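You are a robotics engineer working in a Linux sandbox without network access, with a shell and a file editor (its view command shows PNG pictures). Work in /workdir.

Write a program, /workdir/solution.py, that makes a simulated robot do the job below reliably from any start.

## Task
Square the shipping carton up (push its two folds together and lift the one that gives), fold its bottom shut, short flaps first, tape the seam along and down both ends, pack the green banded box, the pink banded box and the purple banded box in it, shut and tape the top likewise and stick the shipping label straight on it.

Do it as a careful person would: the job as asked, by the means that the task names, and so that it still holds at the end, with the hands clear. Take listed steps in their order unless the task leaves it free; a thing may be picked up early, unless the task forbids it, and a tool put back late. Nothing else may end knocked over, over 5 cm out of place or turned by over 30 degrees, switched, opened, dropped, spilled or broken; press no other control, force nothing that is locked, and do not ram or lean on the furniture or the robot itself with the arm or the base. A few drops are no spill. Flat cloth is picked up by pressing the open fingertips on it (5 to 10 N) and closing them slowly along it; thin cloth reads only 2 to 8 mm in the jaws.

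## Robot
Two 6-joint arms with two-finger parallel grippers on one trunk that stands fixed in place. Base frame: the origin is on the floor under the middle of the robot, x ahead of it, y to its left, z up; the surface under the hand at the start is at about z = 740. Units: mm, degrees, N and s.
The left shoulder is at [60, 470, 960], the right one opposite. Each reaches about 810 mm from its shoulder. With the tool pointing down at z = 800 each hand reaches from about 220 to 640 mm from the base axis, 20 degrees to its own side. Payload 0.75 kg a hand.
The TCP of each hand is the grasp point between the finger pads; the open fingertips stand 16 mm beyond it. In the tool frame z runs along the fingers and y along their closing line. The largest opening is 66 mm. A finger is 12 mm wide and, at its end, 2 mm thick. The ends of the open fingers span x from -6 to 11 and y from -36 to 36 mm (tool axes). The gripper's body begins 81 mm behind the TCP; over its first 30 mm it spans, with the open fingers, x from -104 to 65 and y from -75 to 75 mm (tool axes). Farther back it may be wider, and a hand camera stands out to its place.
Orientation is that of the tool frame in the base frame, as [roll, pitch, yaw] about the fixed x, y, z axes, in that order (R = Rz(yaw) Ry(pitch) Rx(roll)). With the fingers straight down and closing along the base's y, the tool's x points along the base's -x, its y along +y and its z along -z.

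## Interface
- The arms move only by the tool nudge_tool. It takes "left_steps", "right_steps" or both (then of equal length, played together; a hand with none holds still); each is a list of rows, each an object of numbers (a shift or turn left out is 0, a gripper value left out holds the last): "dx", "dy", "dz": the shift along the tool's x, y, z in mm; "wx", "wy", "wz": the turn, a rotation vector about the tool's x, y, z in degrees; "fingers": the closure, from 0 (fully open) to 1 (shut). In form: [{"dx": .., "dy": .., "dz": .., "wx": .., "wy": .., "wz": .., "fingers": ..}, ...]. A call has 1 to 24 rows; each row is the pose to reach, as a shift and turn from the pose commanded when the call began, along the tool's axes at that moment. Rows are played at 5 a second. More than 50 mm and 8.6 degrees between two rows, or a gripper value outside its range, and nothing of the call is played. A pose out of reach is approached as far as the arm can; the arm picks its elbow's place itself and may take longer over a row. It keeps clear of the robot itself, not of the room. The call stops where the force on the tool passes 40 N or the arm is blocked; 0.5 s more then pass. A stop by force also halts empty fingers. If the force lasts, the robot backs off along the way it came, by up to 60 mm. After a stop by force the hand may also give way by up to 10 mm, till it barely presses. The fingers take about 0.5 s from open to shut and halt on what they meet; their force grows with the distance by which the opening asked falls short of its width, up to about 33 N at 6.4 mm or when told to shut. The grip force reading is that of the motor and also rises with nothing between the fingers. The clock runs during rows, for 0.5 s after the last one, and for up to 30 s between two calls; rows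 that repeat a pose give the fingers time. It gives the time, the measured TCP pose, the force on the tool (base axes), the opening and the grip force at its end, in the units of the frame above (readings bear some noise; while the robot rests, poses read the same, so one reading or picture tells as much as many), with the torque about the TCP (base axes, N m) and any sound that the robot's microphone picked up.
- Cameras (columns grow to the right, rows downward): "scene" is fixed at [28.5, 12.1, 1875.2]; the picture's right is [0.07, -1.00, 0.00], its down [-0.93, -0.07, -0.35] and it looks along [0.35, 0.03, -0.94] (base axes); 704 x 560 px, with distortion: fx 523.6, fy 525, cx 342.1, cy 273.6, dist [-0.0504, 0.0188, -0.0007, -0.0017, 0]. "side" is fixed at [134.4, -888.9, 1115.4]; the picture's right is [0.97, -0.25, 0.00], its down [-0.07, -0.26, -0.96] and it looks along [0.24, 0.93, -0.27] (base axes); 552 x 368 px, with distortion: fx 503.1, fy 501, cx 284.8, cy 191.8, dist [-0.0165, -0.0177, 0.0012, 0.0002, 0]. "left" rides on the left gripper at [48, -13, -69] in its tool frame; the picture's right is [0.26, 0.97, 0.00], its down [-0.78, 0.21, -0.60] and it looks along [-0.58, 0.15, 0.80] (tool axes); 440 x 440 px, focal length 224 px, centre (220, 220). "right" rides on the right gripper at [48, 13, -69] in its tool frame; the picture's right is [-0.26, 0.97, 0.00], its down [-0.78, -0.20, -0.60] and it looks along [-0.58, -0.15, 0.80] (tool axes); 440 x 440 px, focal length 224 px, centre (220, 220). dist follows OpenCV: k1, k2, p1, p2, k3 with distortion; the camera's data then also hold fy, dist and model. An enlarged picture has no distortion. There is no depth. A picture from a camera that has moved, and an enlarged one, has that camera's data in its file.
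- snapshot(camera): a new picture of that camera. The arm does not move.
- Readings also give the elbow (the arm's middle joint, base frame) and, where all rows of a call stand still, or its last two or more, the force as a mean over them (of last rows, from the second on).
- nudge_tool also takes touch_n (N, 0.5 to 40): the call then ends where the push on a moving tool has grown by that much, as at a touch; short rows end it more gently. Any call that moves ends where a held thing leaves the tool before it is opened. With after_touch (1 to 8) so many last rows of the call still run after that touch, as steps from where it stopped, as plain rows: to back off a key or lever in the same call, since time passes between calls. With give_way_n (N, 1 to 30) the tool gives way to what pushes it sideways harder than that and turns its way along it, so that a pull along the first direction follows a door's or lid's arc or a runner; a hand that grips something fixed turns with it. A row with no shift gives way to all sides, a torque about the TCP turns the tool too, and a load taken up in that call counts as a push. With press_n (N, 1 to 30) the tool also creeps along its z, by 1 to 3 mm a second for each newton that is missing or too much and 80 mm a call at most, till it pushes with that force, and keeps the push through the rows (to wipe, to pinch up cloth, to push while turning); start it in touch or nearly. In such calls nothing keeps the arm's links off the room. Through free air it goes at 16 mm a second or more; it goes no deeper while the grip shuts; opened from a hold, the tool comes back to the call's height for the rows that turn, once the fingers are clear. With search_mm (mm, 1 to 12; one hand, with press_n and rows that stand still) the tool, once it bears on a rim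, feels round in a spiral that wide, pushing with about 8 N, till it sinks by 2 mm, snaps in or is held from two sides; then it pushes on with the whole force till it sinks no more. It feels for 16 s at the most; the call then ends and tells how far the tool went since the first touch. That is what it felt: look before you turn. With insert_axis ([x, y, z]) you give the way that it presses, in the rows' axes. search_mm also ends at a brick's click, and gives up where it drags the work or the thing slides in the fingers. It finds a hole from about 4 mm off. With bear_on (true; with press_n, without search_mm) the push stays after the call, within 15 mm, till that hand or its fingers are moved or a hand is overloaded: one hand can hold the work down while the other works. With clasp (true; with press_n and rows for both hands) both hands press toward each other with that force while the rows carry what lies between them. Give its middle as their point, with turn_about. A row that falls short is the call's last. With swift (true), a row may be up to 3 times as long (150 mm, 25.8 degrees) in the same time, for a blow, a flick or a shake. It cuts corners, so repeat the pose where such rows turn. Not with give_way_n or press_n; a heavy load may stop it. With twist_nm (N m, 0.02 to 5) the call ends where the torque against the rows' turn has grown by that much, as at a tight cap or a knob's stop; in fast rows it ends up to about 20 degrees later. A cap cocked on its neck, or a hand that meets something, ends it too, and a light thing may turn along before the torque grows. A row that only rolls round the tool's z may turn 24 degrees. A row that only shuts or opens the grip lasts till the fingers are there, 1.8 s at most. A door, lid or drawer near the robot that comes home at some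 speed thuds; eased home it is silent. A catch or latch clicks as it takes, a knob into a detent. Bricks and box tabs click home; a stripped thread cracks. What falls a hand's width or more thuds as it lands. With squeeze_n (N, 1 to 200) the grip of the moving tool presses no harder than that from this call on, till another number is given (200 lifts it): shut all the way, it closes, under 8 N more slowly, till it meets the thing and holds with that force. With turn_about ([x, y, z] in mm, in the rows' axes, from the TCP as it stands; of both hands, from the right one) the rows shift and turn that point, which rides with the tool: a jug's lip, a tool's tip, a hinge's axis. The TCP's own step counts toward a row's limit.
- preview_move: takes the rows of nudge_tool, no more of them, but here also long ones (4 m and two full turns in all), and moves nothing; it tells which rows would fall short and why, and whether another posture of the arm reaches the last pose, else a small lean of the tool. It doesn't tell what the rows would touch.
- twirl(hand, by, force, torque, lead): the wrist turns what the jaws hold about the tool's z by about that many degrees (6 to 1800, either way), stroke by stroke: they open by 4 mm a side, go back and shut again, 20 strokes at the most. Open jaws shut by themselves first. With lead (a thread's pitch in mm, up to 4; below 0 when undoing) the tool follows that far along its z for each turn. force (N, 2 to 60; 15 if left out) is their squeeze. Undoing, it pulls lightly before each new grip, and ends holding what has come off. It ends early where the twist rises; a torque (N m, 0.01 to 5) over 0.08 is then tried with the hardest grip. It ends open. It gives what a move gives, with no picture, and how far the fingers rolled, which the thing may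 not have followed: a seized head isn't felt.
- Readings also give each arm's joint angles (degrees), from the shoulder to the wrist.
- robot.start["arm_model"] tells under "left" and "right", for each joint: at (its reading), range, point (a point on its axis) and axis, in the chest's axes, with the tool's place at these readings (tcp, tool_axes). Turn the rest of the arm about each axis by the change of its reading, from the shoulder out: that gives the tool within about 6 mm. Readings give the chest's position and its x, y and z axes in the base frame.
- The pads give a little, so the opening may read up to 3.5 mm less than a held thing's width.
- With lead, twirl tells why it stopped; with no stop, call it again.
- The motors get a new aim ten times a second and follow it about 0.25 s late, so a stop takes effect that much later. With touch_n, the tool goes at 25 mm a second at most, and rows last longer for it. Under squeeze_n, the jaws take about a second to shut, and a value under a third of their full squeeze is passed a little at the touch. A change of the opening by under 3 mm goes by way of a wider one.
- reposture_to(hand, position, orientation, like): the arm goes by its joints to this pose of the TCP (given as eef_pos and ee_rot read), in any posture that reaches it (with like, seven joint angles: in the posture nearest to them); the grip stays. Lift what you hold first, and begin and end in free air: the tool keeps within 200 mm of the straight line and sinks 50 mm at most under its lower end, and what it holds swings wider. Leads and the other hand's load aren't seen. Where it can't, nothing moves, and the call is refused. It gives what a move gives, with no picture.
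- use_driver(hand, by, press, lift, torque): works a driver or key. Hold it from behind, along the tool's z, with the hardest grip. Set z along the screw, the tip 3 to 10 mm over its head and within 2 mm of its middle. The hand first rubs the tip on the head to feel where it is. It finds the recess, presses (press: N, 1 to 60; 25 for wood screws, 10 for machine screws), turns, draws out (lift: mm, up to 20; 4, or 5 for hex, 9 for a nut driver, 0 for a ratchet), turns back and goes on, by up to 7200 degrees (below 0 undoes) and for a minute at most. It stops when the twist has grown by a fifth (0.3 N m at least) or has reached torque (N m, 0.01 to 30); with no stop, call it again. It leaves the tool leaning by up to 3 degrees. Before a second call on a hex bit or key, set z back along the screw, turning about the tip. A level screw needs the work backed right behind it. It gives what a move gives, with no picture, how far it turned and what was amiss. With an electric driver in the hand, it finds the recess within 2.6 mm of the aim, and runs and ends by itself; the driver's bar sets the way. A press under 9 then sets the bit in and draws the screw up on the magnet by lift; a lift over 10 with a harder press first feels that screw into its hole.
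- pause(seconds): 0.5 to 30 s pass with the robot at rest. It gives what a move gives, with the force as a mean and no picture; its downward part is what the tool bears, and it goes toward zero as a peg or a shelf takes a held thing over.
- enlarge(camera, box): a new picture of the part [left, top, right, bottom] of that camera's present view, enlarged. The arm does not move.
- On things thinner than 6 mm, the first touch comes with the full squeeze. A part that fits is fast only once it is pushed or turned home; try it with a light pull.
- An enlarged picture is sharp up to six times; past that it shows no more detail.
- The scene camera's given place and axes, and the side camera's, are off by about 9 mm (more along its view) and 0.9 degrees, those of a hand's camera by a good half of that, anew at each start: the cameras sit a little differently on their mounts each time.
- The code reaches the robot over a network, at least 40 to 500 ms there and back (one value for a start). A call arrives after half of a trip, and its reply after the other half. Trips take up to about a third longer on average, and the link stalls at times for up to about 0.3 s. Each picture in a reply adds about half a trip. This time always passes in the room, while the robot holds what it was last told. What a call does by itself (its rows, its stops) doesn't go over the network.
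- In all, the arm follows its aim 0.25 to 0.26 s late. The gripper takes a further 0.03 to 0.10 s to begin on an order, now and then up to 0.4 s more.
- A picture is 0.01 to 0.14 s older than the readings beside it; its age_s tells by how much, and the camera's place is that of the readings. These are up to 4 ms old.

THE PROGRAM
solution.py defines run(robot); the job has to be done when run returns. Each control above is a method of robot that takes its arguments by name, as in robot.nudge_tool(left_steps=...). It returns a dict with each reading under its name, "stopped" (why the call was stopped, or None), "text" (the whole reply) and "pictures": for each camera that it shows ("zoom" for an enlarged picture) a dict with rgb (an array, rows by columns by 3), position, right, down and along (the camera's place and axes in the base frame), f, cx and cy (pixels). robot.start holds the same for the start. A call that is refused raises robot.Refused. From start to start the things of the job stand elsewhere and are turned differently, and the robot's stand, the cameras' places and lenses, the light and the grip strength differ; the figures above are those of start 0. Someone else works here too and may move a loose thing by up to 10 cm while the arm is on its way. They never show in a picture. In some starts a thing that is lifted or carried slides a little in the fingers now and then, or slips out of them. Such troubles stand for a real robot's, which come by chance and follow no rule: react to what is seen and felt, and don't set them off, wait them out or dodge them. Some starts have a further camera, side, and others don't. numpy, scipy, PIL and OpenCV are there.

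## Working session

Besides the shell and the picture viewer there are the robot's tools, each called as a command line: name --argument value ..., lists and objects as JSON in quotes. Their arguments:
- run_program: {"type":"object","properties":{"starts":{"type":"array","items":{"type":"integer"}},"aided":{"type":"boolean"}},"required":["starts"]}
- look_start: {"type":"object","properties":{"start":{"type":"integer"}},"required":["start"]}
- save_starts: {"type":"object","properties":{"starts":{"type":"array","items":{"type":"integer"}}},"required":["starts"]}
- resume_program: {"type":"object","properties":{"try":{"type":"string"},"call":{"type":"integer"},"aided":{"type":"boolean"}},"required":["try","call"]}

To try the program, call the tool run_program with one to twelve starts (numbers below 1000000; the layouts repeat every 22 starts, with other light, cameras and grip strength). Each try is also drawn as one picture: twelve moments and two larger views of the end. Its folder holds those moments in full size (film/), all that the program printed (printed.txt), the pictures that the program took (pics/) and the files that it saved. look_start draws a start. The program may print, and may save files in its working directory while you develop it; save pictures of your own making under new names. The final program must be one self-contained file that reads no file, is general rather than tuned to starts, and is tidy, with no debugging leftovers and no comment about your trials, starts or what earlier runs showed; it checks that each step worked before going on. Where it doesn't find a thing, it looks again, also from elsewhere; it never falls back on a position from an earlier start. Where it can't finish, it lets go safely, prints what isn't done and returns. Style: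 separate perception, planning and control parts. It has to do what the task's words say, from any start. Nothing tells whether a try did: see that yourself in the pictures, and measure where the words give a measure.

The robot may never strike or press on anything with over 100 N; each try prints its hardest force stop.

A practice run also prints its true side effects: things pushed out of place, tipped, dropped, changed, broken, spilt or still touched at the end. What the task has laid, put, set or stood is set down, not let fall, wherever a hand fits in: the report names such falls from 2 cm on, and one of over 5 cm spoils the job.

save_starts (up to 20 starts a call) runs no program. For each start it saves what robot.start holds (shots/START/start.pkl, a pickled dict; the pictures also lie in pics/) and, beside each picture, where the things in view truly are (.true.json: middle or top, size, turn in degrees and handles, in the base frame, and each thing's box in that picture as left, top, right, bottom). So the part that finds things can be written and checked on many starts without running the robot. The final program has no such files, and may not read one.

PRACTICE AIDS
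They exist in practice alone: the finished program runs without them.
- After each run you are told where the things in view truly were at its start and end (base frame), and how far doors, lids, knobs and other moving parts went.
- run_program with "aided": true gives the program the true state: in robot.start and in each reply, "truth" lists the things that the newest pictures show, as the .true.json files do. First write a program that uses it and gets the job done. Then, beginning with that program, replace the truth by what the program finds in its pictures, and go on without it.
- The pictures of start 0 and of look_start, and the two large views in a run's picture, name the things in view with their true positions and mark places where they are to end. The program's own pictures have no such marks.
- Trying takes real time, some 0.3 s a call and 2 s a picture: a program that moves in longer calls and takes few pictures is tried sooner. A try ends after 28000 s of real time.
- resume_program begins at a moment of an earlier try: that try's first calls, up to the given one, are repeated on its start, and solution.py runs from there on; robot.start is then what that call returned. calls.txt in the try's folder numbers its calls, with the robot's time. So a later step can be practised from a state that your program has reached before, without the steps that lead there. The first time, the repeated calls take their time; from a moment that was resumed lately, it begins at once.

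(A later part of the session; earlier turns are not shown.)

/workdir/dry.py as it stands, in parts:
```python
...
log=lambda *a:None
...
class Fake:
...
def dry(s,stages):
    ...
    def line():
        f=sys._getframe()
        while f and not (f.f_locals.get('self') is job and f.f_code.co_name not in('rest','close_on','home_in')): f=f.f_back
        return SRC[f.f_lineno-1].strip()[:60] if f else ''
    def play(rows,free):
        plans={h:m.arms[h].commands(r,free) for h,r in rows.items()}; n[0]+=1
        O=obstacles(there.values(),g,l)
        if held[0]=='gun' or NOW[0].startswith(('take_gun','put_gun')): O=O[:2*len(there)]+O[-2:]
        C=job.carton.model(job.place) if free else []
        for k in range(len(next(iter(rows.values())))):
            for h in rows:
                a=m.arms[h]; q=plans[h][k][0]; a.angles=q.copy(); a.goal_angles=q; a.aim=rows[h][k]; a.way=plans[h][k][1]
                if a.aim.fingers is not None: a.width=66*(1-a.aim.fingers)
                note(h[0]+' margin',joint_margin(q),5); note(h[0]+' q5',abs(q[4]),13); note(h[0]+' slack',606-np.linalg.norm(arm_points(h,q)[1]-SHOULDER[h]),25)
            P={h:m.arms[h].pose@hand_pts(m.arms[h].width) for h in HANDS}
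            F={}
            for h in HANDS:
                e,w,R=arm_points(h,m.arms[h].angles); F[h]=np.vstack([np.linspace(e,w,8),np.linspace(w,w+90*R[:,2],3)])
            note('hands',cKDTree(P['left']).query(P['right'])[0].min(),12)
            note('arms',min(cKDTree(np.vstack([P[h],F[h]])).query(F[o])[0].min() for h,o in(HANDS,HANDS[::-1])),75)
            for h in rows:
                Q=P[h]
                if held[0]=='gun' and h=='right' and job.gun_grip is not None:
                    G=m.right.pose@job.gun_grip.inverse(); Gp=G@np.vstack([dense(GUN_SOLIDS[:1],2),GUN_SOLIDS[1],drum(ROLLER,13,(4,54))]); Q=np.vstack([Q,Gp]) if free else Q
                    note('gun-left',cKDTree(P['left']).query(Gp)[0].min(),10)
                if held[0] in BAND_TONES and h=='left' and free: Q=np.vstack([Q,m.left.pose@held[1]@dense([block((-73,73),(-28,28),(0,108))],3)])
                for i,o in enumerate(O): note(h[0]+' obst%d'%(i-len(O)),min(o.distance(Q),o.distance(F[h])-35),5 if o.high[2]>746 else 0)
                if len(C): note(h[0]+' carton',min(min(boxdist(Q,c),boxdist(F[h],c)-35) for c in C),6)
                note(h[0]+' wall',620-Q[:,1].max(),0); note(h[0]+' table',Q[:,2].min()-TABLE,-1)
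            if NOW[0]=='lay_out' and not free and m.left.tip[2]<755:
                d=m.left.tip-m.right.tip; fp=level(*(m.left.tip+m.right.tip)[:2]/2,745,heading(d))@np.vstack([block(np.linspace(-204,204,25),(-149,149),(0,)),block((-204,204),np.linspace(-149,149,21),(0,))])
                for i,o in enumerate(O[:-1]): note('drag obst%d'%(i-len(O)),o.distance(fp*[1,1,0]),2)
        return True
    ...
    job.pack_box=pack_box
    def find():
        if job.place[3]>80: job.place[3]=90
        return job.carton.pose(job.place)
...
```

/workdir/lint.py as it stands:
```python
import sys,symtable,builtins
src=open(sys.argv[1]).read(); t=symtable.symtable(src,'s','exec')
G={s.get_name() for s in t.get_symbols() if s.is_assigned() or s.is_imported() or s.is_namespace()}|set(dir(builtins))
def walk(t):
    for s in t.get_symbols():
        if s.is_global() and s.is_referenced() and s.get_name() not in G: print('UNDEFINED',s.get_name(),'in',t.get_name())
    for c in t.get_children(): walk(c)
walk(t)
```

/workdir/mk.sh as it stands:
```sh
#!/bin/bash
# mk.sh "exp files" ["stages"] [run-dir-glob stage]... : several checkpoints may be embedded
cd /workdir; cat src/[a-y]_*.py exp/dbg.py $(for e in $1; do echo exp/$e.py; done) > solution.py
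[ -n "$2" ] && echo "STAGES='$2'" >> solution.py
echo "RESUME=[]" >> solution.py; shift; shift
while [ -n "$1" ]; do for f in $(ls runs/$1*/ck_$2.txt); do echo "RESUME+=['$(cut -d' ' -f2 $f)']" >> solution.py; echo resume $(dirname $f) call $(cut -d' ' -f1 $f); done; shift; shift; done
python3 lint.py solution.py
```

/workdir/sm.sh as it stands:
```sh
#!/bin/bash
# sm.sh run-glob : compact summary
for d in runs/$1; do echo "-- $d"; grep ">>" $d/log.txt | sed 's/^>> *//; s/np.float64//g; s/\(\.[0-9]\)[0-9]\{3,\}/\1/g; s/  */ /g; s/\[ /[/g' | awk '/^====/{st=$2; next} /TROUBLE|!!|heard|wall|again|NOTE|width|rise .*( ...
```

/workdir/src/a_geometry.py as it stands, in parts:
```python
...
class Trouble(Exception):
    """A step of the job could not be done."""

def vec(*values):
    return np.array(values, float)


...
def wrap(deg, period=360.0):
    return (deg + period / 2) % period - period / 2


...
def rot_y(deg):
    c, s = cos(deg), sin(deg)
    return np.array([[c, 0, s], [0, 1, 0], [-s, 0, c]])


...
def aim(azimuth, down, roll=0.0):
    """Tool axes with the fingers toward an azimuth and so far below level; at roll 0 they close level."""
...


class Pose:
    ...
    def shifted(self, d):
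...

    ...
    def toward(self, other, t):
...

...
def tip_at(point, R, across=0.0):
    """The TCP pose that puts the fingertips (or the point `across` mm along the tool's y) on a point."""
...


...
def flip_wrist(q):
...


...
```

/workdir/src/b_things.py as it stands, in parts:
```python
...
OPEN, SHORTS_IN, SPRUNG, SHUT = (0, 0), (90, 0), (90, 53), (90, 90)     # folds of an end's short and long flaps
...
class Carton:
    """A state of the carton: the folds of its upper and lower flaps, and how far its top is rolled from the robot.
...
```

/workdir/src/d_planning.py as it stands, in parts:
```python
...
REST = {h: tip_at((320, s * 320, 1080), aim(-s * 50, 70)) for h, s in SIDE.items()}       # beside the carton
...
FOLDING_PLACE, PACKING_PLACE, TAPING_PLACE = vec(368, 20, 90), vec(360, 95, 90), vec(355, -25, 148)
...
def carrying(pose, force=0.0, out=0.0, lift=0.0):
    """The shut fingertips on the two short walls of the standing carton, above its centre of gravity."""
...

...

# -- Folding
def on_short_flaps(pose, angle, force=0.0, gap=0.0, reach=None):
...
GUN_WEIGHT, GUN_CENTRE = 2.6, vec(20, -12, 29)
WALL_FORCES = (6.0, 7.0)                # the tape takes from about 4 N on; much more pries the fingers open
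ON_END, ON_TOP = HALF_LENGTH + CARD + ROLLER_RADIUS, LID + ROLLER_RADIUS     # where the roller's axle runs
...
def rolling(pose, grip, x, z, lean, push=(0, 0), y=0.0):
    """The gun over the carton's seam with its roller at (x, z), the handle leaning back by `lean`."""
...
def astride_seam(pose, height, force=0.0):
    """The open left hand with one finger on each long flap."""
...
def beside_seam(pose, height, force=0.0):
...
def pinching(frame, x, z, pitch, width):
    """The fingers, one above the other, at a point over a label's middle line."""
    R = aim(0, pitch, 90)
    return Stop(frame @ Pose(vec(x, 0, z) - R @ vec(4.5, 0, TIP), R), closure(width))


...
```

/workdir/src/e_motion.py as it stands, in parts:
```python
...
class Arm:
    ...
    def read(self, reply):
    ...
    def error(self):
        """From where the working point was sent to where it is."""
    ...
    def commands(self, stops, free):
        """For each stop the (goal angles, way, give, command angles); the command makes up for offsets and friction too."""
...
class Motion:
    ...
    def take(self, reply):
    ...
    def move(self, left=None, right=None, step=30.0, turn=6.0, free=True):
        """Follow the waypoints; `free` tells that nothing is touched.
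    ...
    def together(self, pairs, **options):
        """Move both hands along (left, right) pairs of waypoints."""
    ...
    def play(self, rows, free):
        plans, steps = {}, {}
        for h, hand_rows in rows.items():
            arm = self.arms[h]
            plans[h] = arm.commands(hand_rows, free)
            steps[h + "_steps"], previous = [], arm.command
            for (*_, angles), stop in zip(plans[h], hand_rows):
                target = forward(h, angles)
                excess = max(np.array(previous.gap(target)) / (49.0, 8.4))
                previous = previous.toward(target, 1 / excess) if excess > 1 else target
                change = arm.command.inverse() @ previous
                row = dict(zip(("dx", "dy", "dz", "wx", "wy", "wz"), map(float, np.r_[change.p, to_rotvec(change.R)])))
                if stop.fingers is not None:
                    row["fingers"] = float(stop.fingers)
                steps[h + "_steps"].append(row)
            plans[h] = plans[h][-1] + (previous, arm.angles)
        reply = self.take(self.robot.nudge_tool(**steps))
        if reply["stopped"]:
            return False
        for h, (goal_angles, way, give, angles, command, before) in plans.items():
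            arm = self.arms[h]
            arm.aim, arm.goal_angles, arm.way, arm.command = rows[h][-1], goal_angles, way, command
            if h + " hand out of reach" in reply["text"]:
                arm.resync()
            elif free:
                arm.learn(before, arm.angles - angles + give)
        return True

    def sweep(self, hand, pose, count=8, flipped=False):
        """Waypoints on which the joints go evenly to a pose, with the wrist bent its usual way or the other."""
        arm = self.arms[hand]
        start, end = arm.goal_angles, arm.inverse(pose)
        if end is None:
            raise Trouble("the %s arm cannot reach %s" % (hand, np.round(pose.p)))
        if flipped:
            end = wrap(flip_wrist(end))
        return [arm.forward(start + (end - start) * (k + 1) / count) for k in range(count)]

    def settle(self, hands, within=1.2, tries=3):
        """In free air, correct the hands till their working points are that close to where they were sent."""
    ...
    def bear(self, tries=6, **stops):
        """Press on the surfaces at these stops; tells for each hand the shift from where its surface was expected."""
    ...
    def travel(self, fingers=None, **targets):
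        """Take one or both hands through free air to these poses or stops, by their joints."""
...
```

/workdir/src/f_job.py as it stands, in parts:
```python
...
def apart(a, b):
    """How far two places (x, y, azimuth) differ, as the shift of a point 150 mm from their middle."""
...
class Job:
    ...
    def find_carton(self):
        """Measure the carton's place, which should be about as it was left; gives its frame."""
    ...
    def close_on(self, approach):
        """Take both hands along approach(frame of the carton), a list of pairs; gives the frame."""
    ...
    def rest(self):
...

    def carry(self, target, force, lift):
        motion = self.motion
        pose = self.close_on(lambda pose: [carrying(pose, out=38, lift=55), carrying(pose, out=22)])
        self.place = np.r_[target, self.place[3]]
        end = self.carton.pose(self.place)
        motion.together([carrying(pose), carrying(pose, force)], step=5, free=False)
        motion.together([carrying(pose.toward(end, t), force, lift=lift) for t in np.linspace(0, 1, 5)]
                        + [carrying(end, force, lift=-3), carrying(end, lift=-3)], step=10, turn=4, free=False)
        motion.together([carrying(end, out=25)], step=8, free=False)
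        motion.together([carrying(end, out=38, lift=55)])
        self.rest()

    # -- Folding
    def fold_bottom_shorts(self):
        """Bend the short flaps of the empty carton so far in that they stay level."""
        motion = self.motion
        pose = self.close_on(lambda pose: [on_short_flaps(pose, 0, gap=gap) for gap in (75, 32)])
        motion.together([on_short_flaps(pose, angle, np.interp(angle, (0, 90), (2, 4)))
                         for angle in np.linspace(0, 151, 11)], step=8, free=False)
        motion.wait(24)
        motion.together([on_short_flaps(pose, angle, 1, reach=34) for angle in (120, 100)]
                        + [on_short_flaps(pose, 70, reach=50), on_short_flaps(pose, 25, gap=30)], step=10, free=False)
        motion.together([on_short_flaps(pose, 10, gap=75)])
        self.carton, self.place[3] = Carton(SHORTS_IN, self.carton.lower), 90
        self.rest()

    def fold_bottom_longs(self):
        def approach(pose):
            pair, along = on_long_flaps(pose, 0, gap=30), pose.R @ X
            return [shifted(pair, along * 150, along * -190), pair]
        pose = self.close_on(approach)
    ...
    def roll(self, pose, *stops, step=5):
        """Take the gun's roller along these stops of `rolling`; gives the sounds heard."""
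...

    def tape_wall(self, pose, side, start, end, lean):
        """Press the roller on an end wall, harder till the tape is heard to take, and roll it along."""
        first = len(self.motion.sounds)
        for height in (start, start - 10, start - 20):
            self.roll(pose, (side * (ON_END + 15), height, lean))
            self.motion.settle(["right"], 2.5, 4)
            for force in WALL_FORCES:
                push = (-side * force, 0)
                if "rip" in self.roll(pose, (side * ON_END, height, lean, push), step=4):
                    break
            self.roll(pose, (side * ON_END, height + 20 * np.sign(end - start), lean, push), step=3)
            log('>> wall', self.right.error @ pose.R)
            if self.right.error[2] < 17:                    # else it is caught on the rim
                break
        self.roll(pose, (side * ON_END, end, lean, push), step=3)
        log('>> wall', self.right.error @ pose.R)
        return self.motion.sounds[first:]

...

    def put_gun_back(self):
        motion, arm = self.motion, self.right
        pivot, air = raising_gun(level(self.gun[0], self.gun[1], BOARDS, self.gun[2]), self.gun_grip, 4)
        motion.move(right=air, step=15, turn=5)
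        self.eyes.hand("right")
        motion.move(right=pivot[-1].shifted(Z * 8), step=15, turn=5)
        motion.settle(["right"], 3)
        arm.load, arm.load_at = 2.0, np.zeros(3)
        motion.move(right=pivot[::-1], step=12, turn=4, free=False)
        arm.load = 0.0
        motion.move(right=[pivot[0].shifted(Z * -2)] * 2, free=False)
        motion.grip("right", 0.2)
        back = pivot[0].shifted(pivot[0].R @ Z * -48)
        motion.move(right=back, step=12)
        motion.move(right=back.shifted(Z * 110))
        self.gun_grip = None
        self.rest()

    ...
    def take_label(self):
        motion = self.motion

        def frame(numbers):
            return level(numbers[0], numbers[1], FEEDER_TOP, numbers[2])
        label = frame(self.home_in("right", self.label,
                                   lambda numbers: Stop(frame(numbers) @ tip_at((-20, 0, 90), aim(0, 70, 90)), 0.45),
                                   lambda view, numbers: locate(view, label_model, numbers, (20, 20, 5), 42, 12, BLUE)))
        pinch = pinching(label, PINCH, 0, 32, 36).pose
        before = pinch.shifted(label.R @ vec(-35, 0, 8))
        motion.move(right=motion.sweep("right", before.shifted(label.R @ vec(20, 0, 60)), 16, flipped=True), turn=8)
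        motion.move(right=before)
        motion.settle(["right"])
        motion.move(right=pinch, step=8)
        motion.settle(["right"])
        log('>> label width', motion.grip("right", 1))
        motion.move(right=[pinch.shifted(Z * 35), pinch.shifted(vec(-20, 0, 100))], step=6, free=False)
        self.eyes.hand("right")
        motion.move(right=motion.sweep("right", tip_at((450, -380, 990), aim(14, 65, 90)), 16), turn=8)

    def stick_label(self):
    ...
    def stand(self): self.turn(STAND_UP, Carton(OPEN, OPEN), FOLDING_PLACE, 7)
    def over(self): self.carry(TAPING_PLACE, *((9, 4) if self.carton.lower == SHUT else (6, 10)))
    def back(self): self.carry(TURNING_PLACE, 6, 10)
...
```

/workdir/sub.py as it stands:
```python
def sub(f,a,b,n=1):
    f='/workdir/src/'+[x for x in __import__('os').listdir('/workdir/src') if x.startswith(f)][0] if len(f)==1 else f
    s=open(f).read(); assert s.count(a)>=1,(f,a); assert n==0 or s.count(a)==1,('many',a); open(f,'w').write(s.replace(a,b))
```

```bash
cd /workdir && cat > tmp/p.py <<'E'
from sub import sub
def between(f,a,b,new):
    import glob
    f=glob.glob('src/%s_*.py'%f)[0]; s=open(f).read(); i=s.index(a); j=s.index(b,i); open(f,'w').write(s[:i]+new+s[j:])
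open('sub.py','a').write('''
def between(f,a,b,new):
    import glob
    f=glob.glob('/workdir/src/%s_*.py'%f)[0]; s=open(f).read(); i=s.index(a); j=s.index(b,i) if b else len(s); open(f,'w').write(s[:i]+new+s[j:])
''')
sub('a','''def vec(*values):''','''class Slipped(Trouble):
    """A held thing left the fingers."""


def vec(*values):''')
sub('e','''        if reply["stopped"]:
            return False
''','''        if "left the tool" in (reply["stopped"] or ""):
            raise Slipped("it slipped out of the fingers")
        if reply["stopped"]:
            return False
''')
sub('e','count=8, flipped=False','count=8')
sub('e',', with the wrist bent its usual way or the other','')
sub('e','''        if flipped:
            end = wrap(flip_wrist(end))
''','')
sub('d','WALL_FORCES = (6.0, 7.0)                # the tape takes from about 4 N on; much more pries the fingers open',
'''WALL_FORCES = (5.2, 6.0, 6.8)           # the tape takes from about 4 N on; much more pries the fingers open
FIRST_LEAN, LAST_LEAN = -45.0, 56.0     # on the end walls, as square to them as the arm reaches''')
sub('d','''    """The fingers, one above the other, at a point over a label's middle line."""
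    R = aim(0, pitch, 90)
''','''    """The fingers, one above the other, at a point over a label's middle line; askew, to spare the wrist's range."""
    R = aim(0, pitch, 90) @ rot_y(-20)
''')
between('f','    def tape_wall','    def put_gun_back','''    def press_roller(self, pose, x, z, lean, push):
        """Press the roller on the carton; gives the (x, z) at which it meets it."""
        shift = self.motion.bear(2, right=rolling(pose, self.gun_grip, x, z, lean, push))["right"] @ pose.R
        return x + shift[0], z + shift[2]

    def tape_wall(self, pose, side, start, end, lean):
        """Roll the tape along an end wall, again and harder till it is heard to take."""
        rips = 0
        for force in WALL_FORCES:
            push, first = (-side * force, 0), len(self.motion.sounds)
            self.roll(pose, (side * (ON_END + 15), start, lean))
            self.motion.settle(["right"], 2.5, 4)
            x, _ = self.press_roller(pose, side * ON_END, start, lean, push)
            self.roll(pose, (x, start + 22 * np.sign(end - start), lean, push), step=3)
            log('>> wall %.0f' % x, self.right.error @ pose.R, self.right.width)
            if self.right.error[2] > 20:                    # caught on the rim
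                self.roll(pose, (side * (ON_END + 15), start, lean))
                start -= 10
                continue
            self.roll(pose, (x, end, lean, push), step=3)
            rips += self.motion.sounds[first:].count("rip")
            if rips >= 2:
                return self.motion.sounds[first:]
            self.roll(pose, (side * (ON_END + 15), end, lean))
        raise Trouble("the tape does not take on the carton's end")

    def tape(self):
        """Roll the tape up one end, along the seam and down the other end while the left hand holds the flaps down."""
        motion, pose = self.motion, self.find_carton()

        def hover(*stops, **options):
            motion.move(right=[rolling(pose, self.gun_grip, *stop, **options) for stop in stops], step=15, turn=5)
        hover((-195, 80, -10), y=60)
        motion.travel(left=astride_seam(pose, 95))
        motion.settle(["left"], 2)
        motion.move(left=[astride_seam(pose, 32, 3), astride_seam(pose, 3, 8)], step=8, free=False)
        top = motion.bear(left=astride_seam(pose, 0, 18))["left"][2]
        self.carton = Carton(SHUT, self.carton.lower)
        hover((-165, 40, -30), (-155, 14, FIRST_LEAN))
        first = self.tape_wall(pose, -1, 14, 58, FIRST_LEAN)
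        mark = len(motion.sounds)
        self.roll(pose, (-ON_END, 62, FIRST_LEAN, (1.2, 0)), (-134, 83, -32, (1.2, 0)), (-104, 88, -10), step=4)
        _, lid = self.press_roller(pose, -104, ON_TOP, -10, (0, -7))
        log('>> top', top, 'lid', lid)
        self.roll(pose, (-50, lid, -5, (0, -7)))
        motion.move(left=[astride_seam(pose, 0), astride_seam(pose, 40), beside_seam(pose, 31)], free=False)
        motion.bear(left=beside_seam(pose, top, 18))
        self.roll(pose, (20, lid, 16, (0, -7)))
        _, lid = self.press_roller(pose, 20, lid, 16, (0, -7))
        self.roll(pose, (112, lid, 40, (0, -6)))
        self.roll(pose, (120, lid + 1, 45, (0, -1)), (142, lid - 1, 52), (152, 62, LAST_LEAN))
        seam = motion.sounds[mark:]
        last = self.tape_wall(pose, 1, 49, 6, LAST_LEAN)
        log('>> lid', lid, 'heard', *[''.join(s[0] for s in part) + '|' for part in (first, seam, last)])
        self.roll(pose, (160, 6, 50), (170, 120, 30), step=10)
        motion.move(right=rolling(pose, self.gun_grip, -60, 120, 0))
        motion.move(left=[beside_seam(pose, top), beside_seam(pose, 70)], free=False)
        motion.travel(left=REST["left"])
        hover((-195, 120, -10), y=40)

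''')
between('f','    def carry(','    # -- Folding','''    def carry(self, target, force, lift):
        """Take the standing carton between the fingertips to an (x, y, azimuth)."""
        motion = self.motion
        pose = self.close_on(lambda pose: [carrying(pose, out=38, lift=55), carrying(pose, out=22)])
        self.place = np.r_[target, self.place[3]]
        end = self.carton.pose(self.place)
        motion.together([carrying(pose), carrying(pose, force)], step=5, free=False)
        motion.together([carrying(pose.toward(end, t), force, lift=lift) for t in np.linspace(0, 1, 5)],
                        step=10, turn=4, free=False)
        lags = np.zeros((2, 3))
        for _ in range(3):                                  # the soft arms trail where the carton rubs on the table
            errors = np.outer([arm.error @ end.R[:, 1] for arm in motion.arms.values()], end.R[:, 1])
            log('>> lag', errors @ end.R[:, 1])
            if np.abs(errors).max() < 4:
                break
            lags -= errors + lags
            motion.together([shifted(carrying(end, force, lift=lift), *lags)], step=4, free=False)
        motion.together([shifted(carrying(end, force, lift=-3), *lags), carrying(end, lift=-3)], step=4, free=False)
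        motion.together([carrying(end, out=25)], step=8, free=False)
        motion.together([carrying(end, out=38, lift=55)])
        self.rest()

    def bring(self, target, force=6, lift=10):
        for _ in range(3):
            self.find_carton()
            if apart(self.place, target) < 22:
                return
            self.carry(target, force, lift)

''')
sub('f','''            errors = np.outer([arm.error @ end.R[:, 1] for arm in motion.arms.values()], end.R[:, 1])
''','''            errors = ([arm.error for arm in motion.arms.values()] + lags) @ np.outer(end.R[:, 1], end.R[:, 1])
''')
sub('f','lags -= errors + lags','lags -= errors')
sub('f','def over(self): self.carry(TAPING_PLACE, *((9, 4) if self.carton.lower == SHUT else (6, 10)))','def over(self): self.bring(TAPING_PLACE, *((9, 4) if self.carton.lower == SHUT else (6, 10)))')
sub('f','''        motion.move(right=motion.sweep("right", before.shifted(label.R @ vec(20, 0, 60)), 16, flipped=True), turn=8)
''','''        motion.travel(right=before.shifted(label.R @ vec(20, 0, 70)))
''')
sub('f','''        motion.move(right=motion.sweep("right", tip_at((450, -380, 990), aim(14, 65, 90)), 16), turn=8)
''','''        motion.travel(right=tip_at((450, -380, 1010), aim(14, 65, 90)))
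''')
E
PYTHONPATH=. python3 tmp/p.py; sed -i 's/def find():/def find():\n        if NOW[0].startswith("over") and 0: pass/' dry.py;  OMP_NUM_THREADS=1 timeout 550 python3 dry.py 1 8 10 20 | cut -c1-150 | grep -v "n4 5@\|^square\|^lay"
```

```text
take_gun r obst-1 n1 1@10 | motion.move(right=pivot, step=12, turn=4, free=False)
take_gun r q5 n3 8@20 10@10 12@1 | motion.move(right=(gun @ GUN_GRIP).shifted(Z * 50))
tape TROUBLE the tape does not take on the carton's end n4 0@1 0@8 0@10 0@20 | 
```

View /workdir/runs/059_start33/film/11_913s.png

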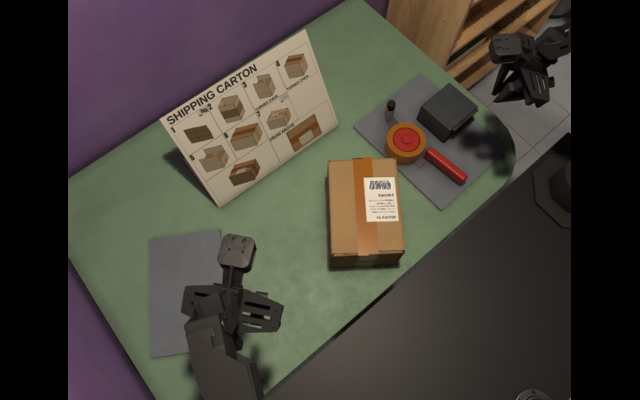

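```bash
cd /workdir && python3 - <<'E'
from sub import sub
sub('dry.py',"        plans={h:m.arms[h].commands(r,free) for h,r in rows.items()}; n[0]+=1","        plans={h:m.arms[h].commands(r,free) for h,r in rows.items()}; n[0]+=1; m.sounds+=['rip']*4")
E
OMP_NUM_THREADS=1 timeout 550 python3 dry.py 1 8 10 20 | cut -c1-150 | grep -v "n4 5@\|^square\|^lay\|_gun"; ./mk.sh "" "" 059_start30 over
```

```text
pack l carton n4 -2@1 -2@8 -2@10 -2@20 | motion.move(left=[back, back.shifted(Z * 120)], step=12)
fold_top l carton n4 -1@1 -1@8 -1@10 -1@20 | motion.together([shifted(clear, along * 150 + Z * 30, along 
fold_top r carton n4 -1@1 -1@8 -1@10 -1@20 | motion.together([shifted(clear, along * 150 + Z * 30, along 
resume runs/059_start30 call 127
```

```bash
cd /workdir; ./mk.sh ""
```

```text
(no output)
```

run_program --starts '[30,42,47,54]' --aided true

```text
start 30: the program ran to its end; ended at 288 s after 154 calls; force stops 3, the hardest at 40 N; side effects: parcel right is still touched; parcel back is still touched; parcel left is still touched; picture: runs/060_start30/film.png
truly, at the start (base frame, mm): shipping carton middle [378.0, 106.0, 742.0], turned -77.0 degrees; green banded box middle [373.0, 530.0, 800.0], turned 168.0 degrees; shipping carton inside top [321.0, 93.0, 826.0], turned -77.0 degrees; pink banded box middle [356.0, 431.0, 800.0], turned 170.0 degrees; purple banded box middle [339.0, 333.0, 800.0], turned 172.0 degrees; shipping label middle [399.0, -409.0, 821.0], turned -91.0 degrees; shipping carton back bottom flap middle [311.0, -78.0, 751.0], turned to -0.0 degrees (shut 90.0, open 0.0); shipping carton back wall middle [415.0, -54.0, 751.0], turned to 178.0 degrees (shut 90.0, open 0.0); goods board middle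 [356.0, 431.0, 743.0], turned 170.0 degrees; shipping carton front bottom flap middle [274.0, 82.0, 742.0], turned to 0.0 degrees (shut 90.0, open 0.0); shipping carton back top flap middle [519.0, -30.0, 751.0], turned to 0.0 degrees (shut 90.0, open 0.0); shipping carton left bottom flap middle [269.0, 120.0, 749.0], turned to 0.0 degrees (shut 90.0, open 0.0); shipping carton left wall middle [369.0, 143.0, 749.0], turned to 2.0 degrees (shut 90.0, open 0.0); shipping carton front top flap middle [481.0, 130.0, 742.0], turned to 0.0 degrees (shut 90.0, open 0.0); red tape gun middle [400.0, -267.0, 775.0], turned 4.0 degrees; shipping carton left top flap middle [469.0, 166.0, 749.0], turned to 0.0 degrees (shut 90.0, open 0.0)
truly, at the end (base frame, mm): shipping carton middle [386.0, 46.0, 743.0], turned -90.0 degrees; green banded box middle [373.0, 530.0, 800.0], turned 168.0 degrees; shipping carton inside top [327.0, 47.0, 827.0], turned -90.0 degrees; pink banded box middle [356.0, 431.0, 800.0], turned 170.0 degrees; purple banded box middle [339.0, 333.0, 800.0], turned 172.0 degrees; shipping label middle [399.0, -410.0, 821.0], turned -91.0 degrees; shipping carton left wall middle [386.0, 112.0, 806.0], turned to 47.1 degrees (shut 90.0, open 0.0); shipping carton left bottom flap middle [283.0, 112.0, 806.0], turned to 0.0 degrees (shut 90.0, open 0.0); shipping carton right wall middle [387.0, -131.0, 805.0], turned to 47.1 degrees (shut 90.0, open 0.0); shipping carton right bottom flap middle [284.0, -131.0, 805.0], turned to 0.4 degrees (shut 90.0, open 0.0); shipping carton back wall middle [387.0, -65.0, 868.0], turned to 132.9 degrees (shut 90.0, open 0.0); shipping carton front bottom flap middle [279.0, 46.0, 743.0], turned to 0.1 degrees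 (shut 90.0, open 0.0); shipping carton back bottom flap middle [280.0, -65.0, 869.0], turned to -0.1 degrees (shut 90.0, open 0.0); red tape gun middle [402.0, -268.0, 775.0], turned 4.0 degrees; shipping carton left top flap middle [488.0, 113.0, 806.0], turned to 0.0 degrees (shut 90.0, open 0.0); shipping carton right top flap middle [489.0, -130.0, 804.0], turned to -0.0 degrees (shut 90.0, open 0.0)
truly, parts that move: shipping carton back bottom flap turns from 90 (shut) to 0 (open) degrees: -0 at the start, -0.1 to -0 on the way, -0.1 at the end; shipping carton back wall turns from 90 (shut) to 0 (open) degrees: 178 at the start, 132.9 to 178 on the way, 132.9 at the end; shipping carton front bottom flap turns from 90 (shut) to 0 (open) degrees: 0 at the start, 0 to 0.1 on the way, 0.1 at the end; shipping carton back top flap turns from 90 (shut) to 0 (open) degrees: 0 at the start, 0 to 0 on the way, 0 at the end; shipping carton left bottom flap turns from 90 (shut) to 0 (open) degrees: 0 at the start, 0 to 0 on the way, 0 at the end; shipping carton left wall turns from 90 (shut) to 0 (open) degrees: 2 at the start, 2 to 47.1 on the way, 47.1 at the end; shipping carton front top flap turns from 90 (shut) to 0 (open) degrees: 0 at the start, 0 to 0.1 on the way, 0.1 at the end; shipping carton left top flap turns from 90 (shut) to 0 (open) degrees: 0 at the start, 0 to 0 on the way, 0 at the end
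TROUBLE in square the robot stopped in row 5 (left hand): the force on the tool passed its limit at 40 N (the readings are from after the stop); the commanded pose is now the measured one

start 42: the program ran to its end; ended at 267 s after 102 calls; force stops 0; side effects: none; picture: runs/060_start42/film.png
truly, at the start (base frame, mm): shipping carton middle [412.0, 102.0, 742.0], turned -80.0 degrees; green banded box middle [566.0, 355.0, 800.0], turned 83.0 degrees; shipping carton inside top [354.0, 92.0, 826.0], turned -80.0 degrees; pink banded box middle [466.0, 363.0, 800.0], turned 85.0 degrees; purple banded box middle [366.0, 371.0, 800.0], turned 87.0 degrees; shipping label middle [433.0, -405.0, 821.0], turned -76.0 degrees; goods board middle [466.0, 363.0, 743.0], turned 85.0 degrees; shipping carton back bottom flap middle [336.0, -79.0, 752.0], turned to 0.0 degrees (shut 90.0, open 0.0); shipping carton left wall middle [405.0, 139.0, 749.0], turned to 2.0 degrees (shut 90.0, open 0.0); shipping carton right bottom flap middle [347.0, -115.0, 745.0], turned to -0.0 degrees (shut 90.0, open 0.0); shipping carton left top flap middle [506.0, 158.0, 749.0], turned to 0.0 degrees (shut 90.0, open 0.0); shipping carton front bottom flap middle [307.0, 83.0, 742.0], turned to 0.0 degrees (shut 90.0, open 0.0); shipping carton back wall middle [441.0, -60.0, 752.0], turned to 178.0 degrees (shut 90.0, open 0.0); shipping carton left bottom flap middle [304.0, 121.0, 749.0], turned to 0.0 degrees (shut 90.0, open 0.0); shipping carton front top flap middle [517.0, 121.0, 742.0], turned to 0.0 degrees (shut 90.0, open 0.0); red tape gun middle [397.0, -268.0, 775.0], turned 19.0 degrees
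truly, at the end (base frame, mm): shipping carton middle [385.0, 22.0, 888.0], turned -91.0 degrees; green banded box middle [566.0, 355.0, 800.0], turned 83.0 degrees; shipping carton inside top [469.0, 20.0, 947.0], turned -91.0 degrees; pink banded box middle [466.0, 363.0, 800.0], turned 85.0 degrees; purple banded box middle [366.0, 371.0, 800.0], turned 87.0 degrees; shipping label middle [433.0, -405.0, 821.0], turned -76.0 degrees; shipping carton left bottom flap middle [471.0, 100.0, 946.0], turned to 94.2 degrees (shut 90.0, open 0.0); shipping carton left wall middle [472.0, 142.0, 888.0], turned to 89.6 degrees (shut 90.0, open 0.0); shipping carton front bottom flap middle [385.0, 22.0, 995.0], turned to 0.2 degrees (shut 90.0, open 0.0); shipping carton right wall middle [466.0, -102.0, 888.0], turned to 89.6 degrees (shut 90.0, open 0.0); shipping carton right bottom flap middle [467.0, -60.0, 946.0], turned to 93.7 degrees (shut 90.0, open 0.0); red tape gun middle [397.0, -268.0, 775.0], turned 19.0 degrees; label feeder middle [458.0, -399.0, 783.0], turned -76.0 degrees; tape gun board middle [430.0, -334.0, 743.0], turned -76.0 degrees; goods board middle [466.0, 363.0, 743.0], turned 85.0 degrees; shipping carton left top flap middle [472.0, 142.0, 785.0], turned to 0.0 degrees (shut 90.0, open 0.0)
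truly, parts that move: shipping carton back bottom flap turns from 90 (shut) to 0 (open) degrees: 0 at the start, 0 to 0 on the way, 0 at the end; shipping carton left wall turns from 90 (shut) to 0 (open) degrees: 2 at the start, 2 to 135 on the way, 89.6 at the end; shipping carton right bottom flap turns from 90 (shut) to 0 (open) degrees: -0 at the start, -0 to 153.5 on the way, 93.7 at the end; shipping carton left top flap turns from 90 (shut) to 0 (open) degrees: 0 at the start, 0 to 0 on the way, 0 at the end; shipping carton front bottom flap turns from 90 (shut) to 0 (open) degrees: 0 at the start, 0 to 0.2 on the way, 0.2 at the end; shipping carton back wall turns from 90 (shut) to 0 (open) degrees: 178 at the start, 45 to 178 on the way, 90.4 at the end; shipping carton left bottom flap turns from 90 (shut) to 0 (open) degrees: 0 at the start, 0 to 154.2 on the way, 94.2 at the end; shipping carton front top flap turns from 90 (shut) to 0 (open) degrees: 0 at the start, 0 to 0.9 on the way, 0.9 at the end
TROUBLE in fold_bottom_longs the left arm cannot reach [ 600.  219. 1030.]

start 47: the program ran to its end; ended at 418 s after 171 calls; force stops 0; side effects: tape gun is still touched; parcel back bottom is still touched; parcel front bottom is still touched; picture: runs/060_start47/film.png
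truly, at the start (base frame, mm): shipping carton middle [418.0, 101.0, 742.0], turned -97.0 degrees; green banded box middle [569.0, 420.0, 800.0], turned 103.0 degrees; shipping carton inside top [360.0, 108.0, 826.0], turned -97.0 degrees; pink banded box middle [472.0, 394.0, 800.0], turned 105.0 degrees; purple banded box middle [376.0, 368.0, 800.0], turned 107.0 degrees; shipping label middle [397.0, -402.0, 821.0], turned -97.0 degrees; shipping carton back wall middle [398.0, -63.0, 751.0], turned to 178.0 degrees (shut 90.0, open 0.0); shipping carton back bottom flap middle [292.0, -49.0, 751.0], turned to 0.0 degrees (shut 90.0, open 0.0); shipping carton right wall middle [393.0, -100.0, 745.0], turned to 2.0 degrees (shut 90.0, open 0.0); shipping carton right bottom flap middle [291.0, -87.0, 745.0], turned to -0.0 degrees (shut 90.0, open 0.0); shipping carton back top flap middle [503.0, -76.0, 751.0], turned to 0.0 degrees (shut 90.0, open 0.0); shipping carton front bottom flap middle [313.0, 114.0, 742.0], turned to 0.0 degrees (shut 90.0, open 0.0); red tape gun middle [413.0, -260.0, 775.0], turned -2.0 degrees; goods board middle [472.0, 394.0, 743.0], turned 105.0 degrees; shipping carton left wall middle [423.0, 138.0, 749.0], turned to 2.0 degrees (shut 90.0, open 0.0); shipping carton left bottom flap middle [321.0, 151.0, 749.0], turned to 0.0 degrees (shut 90.0, open 0.0)
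truly, at the end (base frame, mm): shipping carton middle [306.0, -97.0, 888.0], turned -35.0 degrees; green banded box middle [569.0, 420.0, 800.0], turned 103.0 degrees; shipping carton inside top [354.0, -28.0, 947.0], turned -35.0 degrees; pink banded box middle [472.0, 394.0, 800.0], turned 105.0 degrees; purple banded box middle [376.0, 368.0, 800.0], turned 107.0 degrees; shipping label middle [397.0, -402.0, 821.0], turned -97.0 degrees; shipping carton back bottom flap middle [374.0, 10.0, 952.0], turned to 90.4 degrees (shut 90.0, open 0.0); shipping carton left bottom flap middle [288.0, 21.0, 945.0], turned to 94.4 degrees (shut 90.0, open 0.0); shipping carton front bottom flap middle [330.0, -63.0, 952.0], turned to 90.4 degrees (shut 90.0, open 0.0); red tape gun middle [585.0, -195.0, 992.0], turned 134.0 degrees; shipping carton right bottom flap middle [416.0, -74.0, 945.0], turned to 94.5 degrees (shut 90.0, open 0.0); shipping carton back wall middle [398.0, 44.0, 888.0], turned to 87.9 degrees (shut 90.0, open 0.0); shipping carton left wall middle [253.0, 44.0, 888.0], turned to 92.1 degrees (shut 90.0, open 0.0); shipping carton right wall middle [451.0, -97.0, 888.0], turned to 92.1 degrees (shut 90.0, open 0.0); shipping carton left top flap middle [253.0, 44.0, 785.0], turned to 0.0 degrees (shut 90.0, open 0.0); shipping carton back top flap middle [398.0, 43.0, 781.0], turned to 1.6 degrees (shut 90.0, open 0.0)
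truly, parts that move: shipping carton back wall turns from 90 (shut) to 0 (open) degrees: 178 at the start, 45 to 178 on the way, 87.9 at the end; shipping carton back bottom flap turns from 90 (shut) to 0 (open) degrees: 0 at the start, 0 to 90.5 on the way, 90.4 at the end; shipping carton right wall turns from 90 (shut) to 0 (open) degrees: 2 at the start, 2 to 135 on the way, 92.1 at the end; shipping carton right bottom flap turns from 90 (shut) to 0 (open) degrees: -0 at the start, -0 to 155.4 on the way, 94.5 at the end; shipping carton back top flap turns from 90 (shut) to 0 (open) degrees: 0 at the start, 0 to 3.3 on the way, 1.6 at the end; shipping carton front bottom flap turns from 90 (shut) to 0 (open) degrees: 0 at the start, 0 to 90.5 on the way, 90.4 at the end; shipping carton left wall turns from 90 (shut) to 0 (open) degrees: 2 at the start, 2 to 135 on the way, 92.1 at the end; shipping carton left bottom flap turns from 90 (shut) to 0 (open) degrees: 0 at the start, 0 to 154.9 on the way, 94.4 at the end
TROUBLE in tape the tape does not take on the carton's end

start 54: the program ran to its end; ended at 621 s after 259 calls; force stops 2, the hardest at 42 N; side effects: order pink is still touched; picture: runs/060_start54/film.png
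truly, at the start (base frame, mm): green banded box middle [584.0, 498.0, 800.0], turned 110.0 degrees; shipping carton inside top [388.0, 186.0, 826.0], turned -114.0 degrees; pink banded box middle [491.0, 460.0, 800.0], turned 112.0 degrees; purple banded box middle [399.0, 422.0, 800.0], turned 114.0 degrees; shipping label middle [412.0, -403.0, 821.0], turned -77.0 degrees; label feeder middle [437.0, -398.0, 783.0], turned -77.0 degrees; tape gun board middle [410.0, -332.0, 743.0], turned -77.0 degrees; red tape gun middle [378.0, -265.0, 775.0], turned 18.0 degrees; shipping carton left bottom flap middle [363.0, 239.0, 749.0], turned to 0.0 degrees (shut 90.0, open 0.0); shipping carton front bottom flap middle [344.0, 206.0, 742.0], turned to 0.0 degrees (shut 90.0, open 0.0); shipping carton left wall middle [457.0, 196.0, 749.0], turned to 2.0 degrees (shut 90.0, open 0.0); goods board middle [491.0, 460.0, 743.0], turned 112.0 degrees; shipping carton back bottom flap middle [276.0, 56.0, 751.0], turned to 0.0 degrees (shut 90.0, open 0.0); shipping carton left top flap middle [550.0, 154.0, 749.0], turned to 0.0 degrees (shut 90.0, open 0.0)
truly, at the end (base frame, mm): shipping carton middle [470.0, 70.0, 806.0], turned -95.0 degrees; green banded box middle [384.0, -1.0, 801.0], turned 177.0 degrees; shipping carton inside top [386.0, 77.0, 748.0], turned -95.0 degrees; pink banded box middle [383.0, 150.0, 888.0], turned 175.0 degrees; purple banded box middle [399.0, 422.0, 800.0], turned 114.0 degrees; shipping label middle [412.0, -403.0, 821.0], turned -77.0 degrees; shipping carton left top flap middle [396.0, 200.0, 909.0], turned to -0.0 degrees (shut 90.0, open 0.0); shipping carton back top flap middle [282.0, 89.0, 908.0], turned to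 -28.2 degrees (shut 90.0, open 0.0); shipping carton front top flap middle [471.0, 70.0, 913.0], turned to -1.3 degrees (shut 90.0, open 0.0); shipping carton left wall middle [396.0, 200.0, 806.0], turned to 91.0 degrees (shut 90.0, open 0.0); shipping carton back wall middle [302.0, 87.0, 806.0], turned to 89.0 degrees (shut 90.0, open 0.0); shipping carton right top flap middle [375.0, -43.0, 909.0], turned to -0.0 degrees (shut 90.0, open 0.0); shipping carton left bottom flap middle [392.0, 158.0, 746.0], turned to 90.0 degrees (shut 90.0, open 0.0); shipping carton back bottom flap middle [343.0, 84.0, 742.0], turned to 90.1 degrees (shut 90.0, open 0.0); shipping carton front bottom flap middle [428.0, 74.0, 742.0], turned to 90.2 degrees (shut 90.0, open 0.0); shipping carton right wall middle [375.0, -43.0, 806.0], turned to 91.0 degrees (shut 90.0, open 0.0)
truly, parts that move: shipping carton left bottom flap turns from 90 (shut) to 0 (open) degrees: 0 at the start, 0 to 150.4 on the way, 90 at the end; shipping carton front bottom flap turns from 90 (shut) to 0 (open) degrees: 0 at the start, 0 to 90.5 on the way, 90.2 at the end; shipping carton left wall turns from 90 (shut) to 0 (open) degrees: 2 at the start, 2 to 135 on the way, 91 at the end; shipping carton back bottom flap turns from 90 (shut) to 0 (open) degrees: 0 at the start, 0 to 90.4 on the way, 90.1 at the end; shipping carton left top flap turns from 90 (shut) to 0 (open) degrees: 0 at the start, 0 to 0 on the way, -0 at the end; shipping carton front top flap turns from 90 (shut) to 0 (open) degrees: 0 at the start, -1.4 to 2.3 on the way, -1.3 at the end; shipping carton back wall turns from 90 (shut) to 0 (open) degrees: 178 at the start, 45 to 178 on the way, 89 at the end; shipping carton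 right bottom flap turns from 90 (shut) to 0 (open) degrees: -0 at the start, -0 to 155.1 on the way, 90 at the end
TROUBLE in pack the robot stopped in row 7 (left hand): the force on the tool passed its limit at 42 N (the readings are from after the stop); the commanded pose is now the measured one
```

```bash
cd /workdir; ./sm.sh '060*' 'box width\|gun width\|rise 20'
```

```text
-- runs/060_start30
square: rise 90 18 span 411.3
square: rise 100 20 span 411.1
square: !! #92 ['stopped in row 4 (right hand): the force on the tool passed its limit at 40 N (the rea
square: rise 90 18 span 411.3
square: rise 100 20 span 411.1
square: rise 90 18 span 411.0
square: rise 100 20 span 411.0
square: rise 90 18 span 411.7
square: rise 100 20 span 411.7
square: rise 90 18 span 389.8
square: !! #153 ['stopped in row 15 (left hand): the force on the tool passed its limit at 40 N (the re
square: !! #154 ['stopped in row 5 (left hand): the force on the tool passed its limit at 40 N (the rea
square: TROUBLE the robot stopped in row 5 (left hand): the force on the tool passed its limit at 40 N 
-- runs/060_start42
fold_bottom_longs: TROUBLE the left arm cannot reach [600. 219. 1030.]
-- runs/060_start47
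square: rise 90 18 span 388.2
tape: wall -122 [7.9 1.6 -0.3] 24.5
tape: wall -114 [3.6 0.6 -3.4] 25.7
tape: wall -113 [6.8 1.9 -4.6] 26.3
tape: TROUBLE the tape does not take on the carton's end
-- runs/060_start54
square: rise 90 18 span 388.8
tape: wall -131 [2.5 1.7 -5.9] 21.9
tape: wall 136 [-3.2 1.7 6.2] 22.4
tape: lid 77.1 heard rr| rrrrrrrrrrr| rr|
pack: !! #258 ['stopped in row 10 (left hand): the force on the tool passed its limit at 42 N (the re
pack: !! #259 ['stopped in row 7 (left hand): the force on the tool passed its limit at 42 N (the rea
pack: TROUBLE the robot stopped in row 7 (left hand): the force on the tool passed its limit at 42 N 
```

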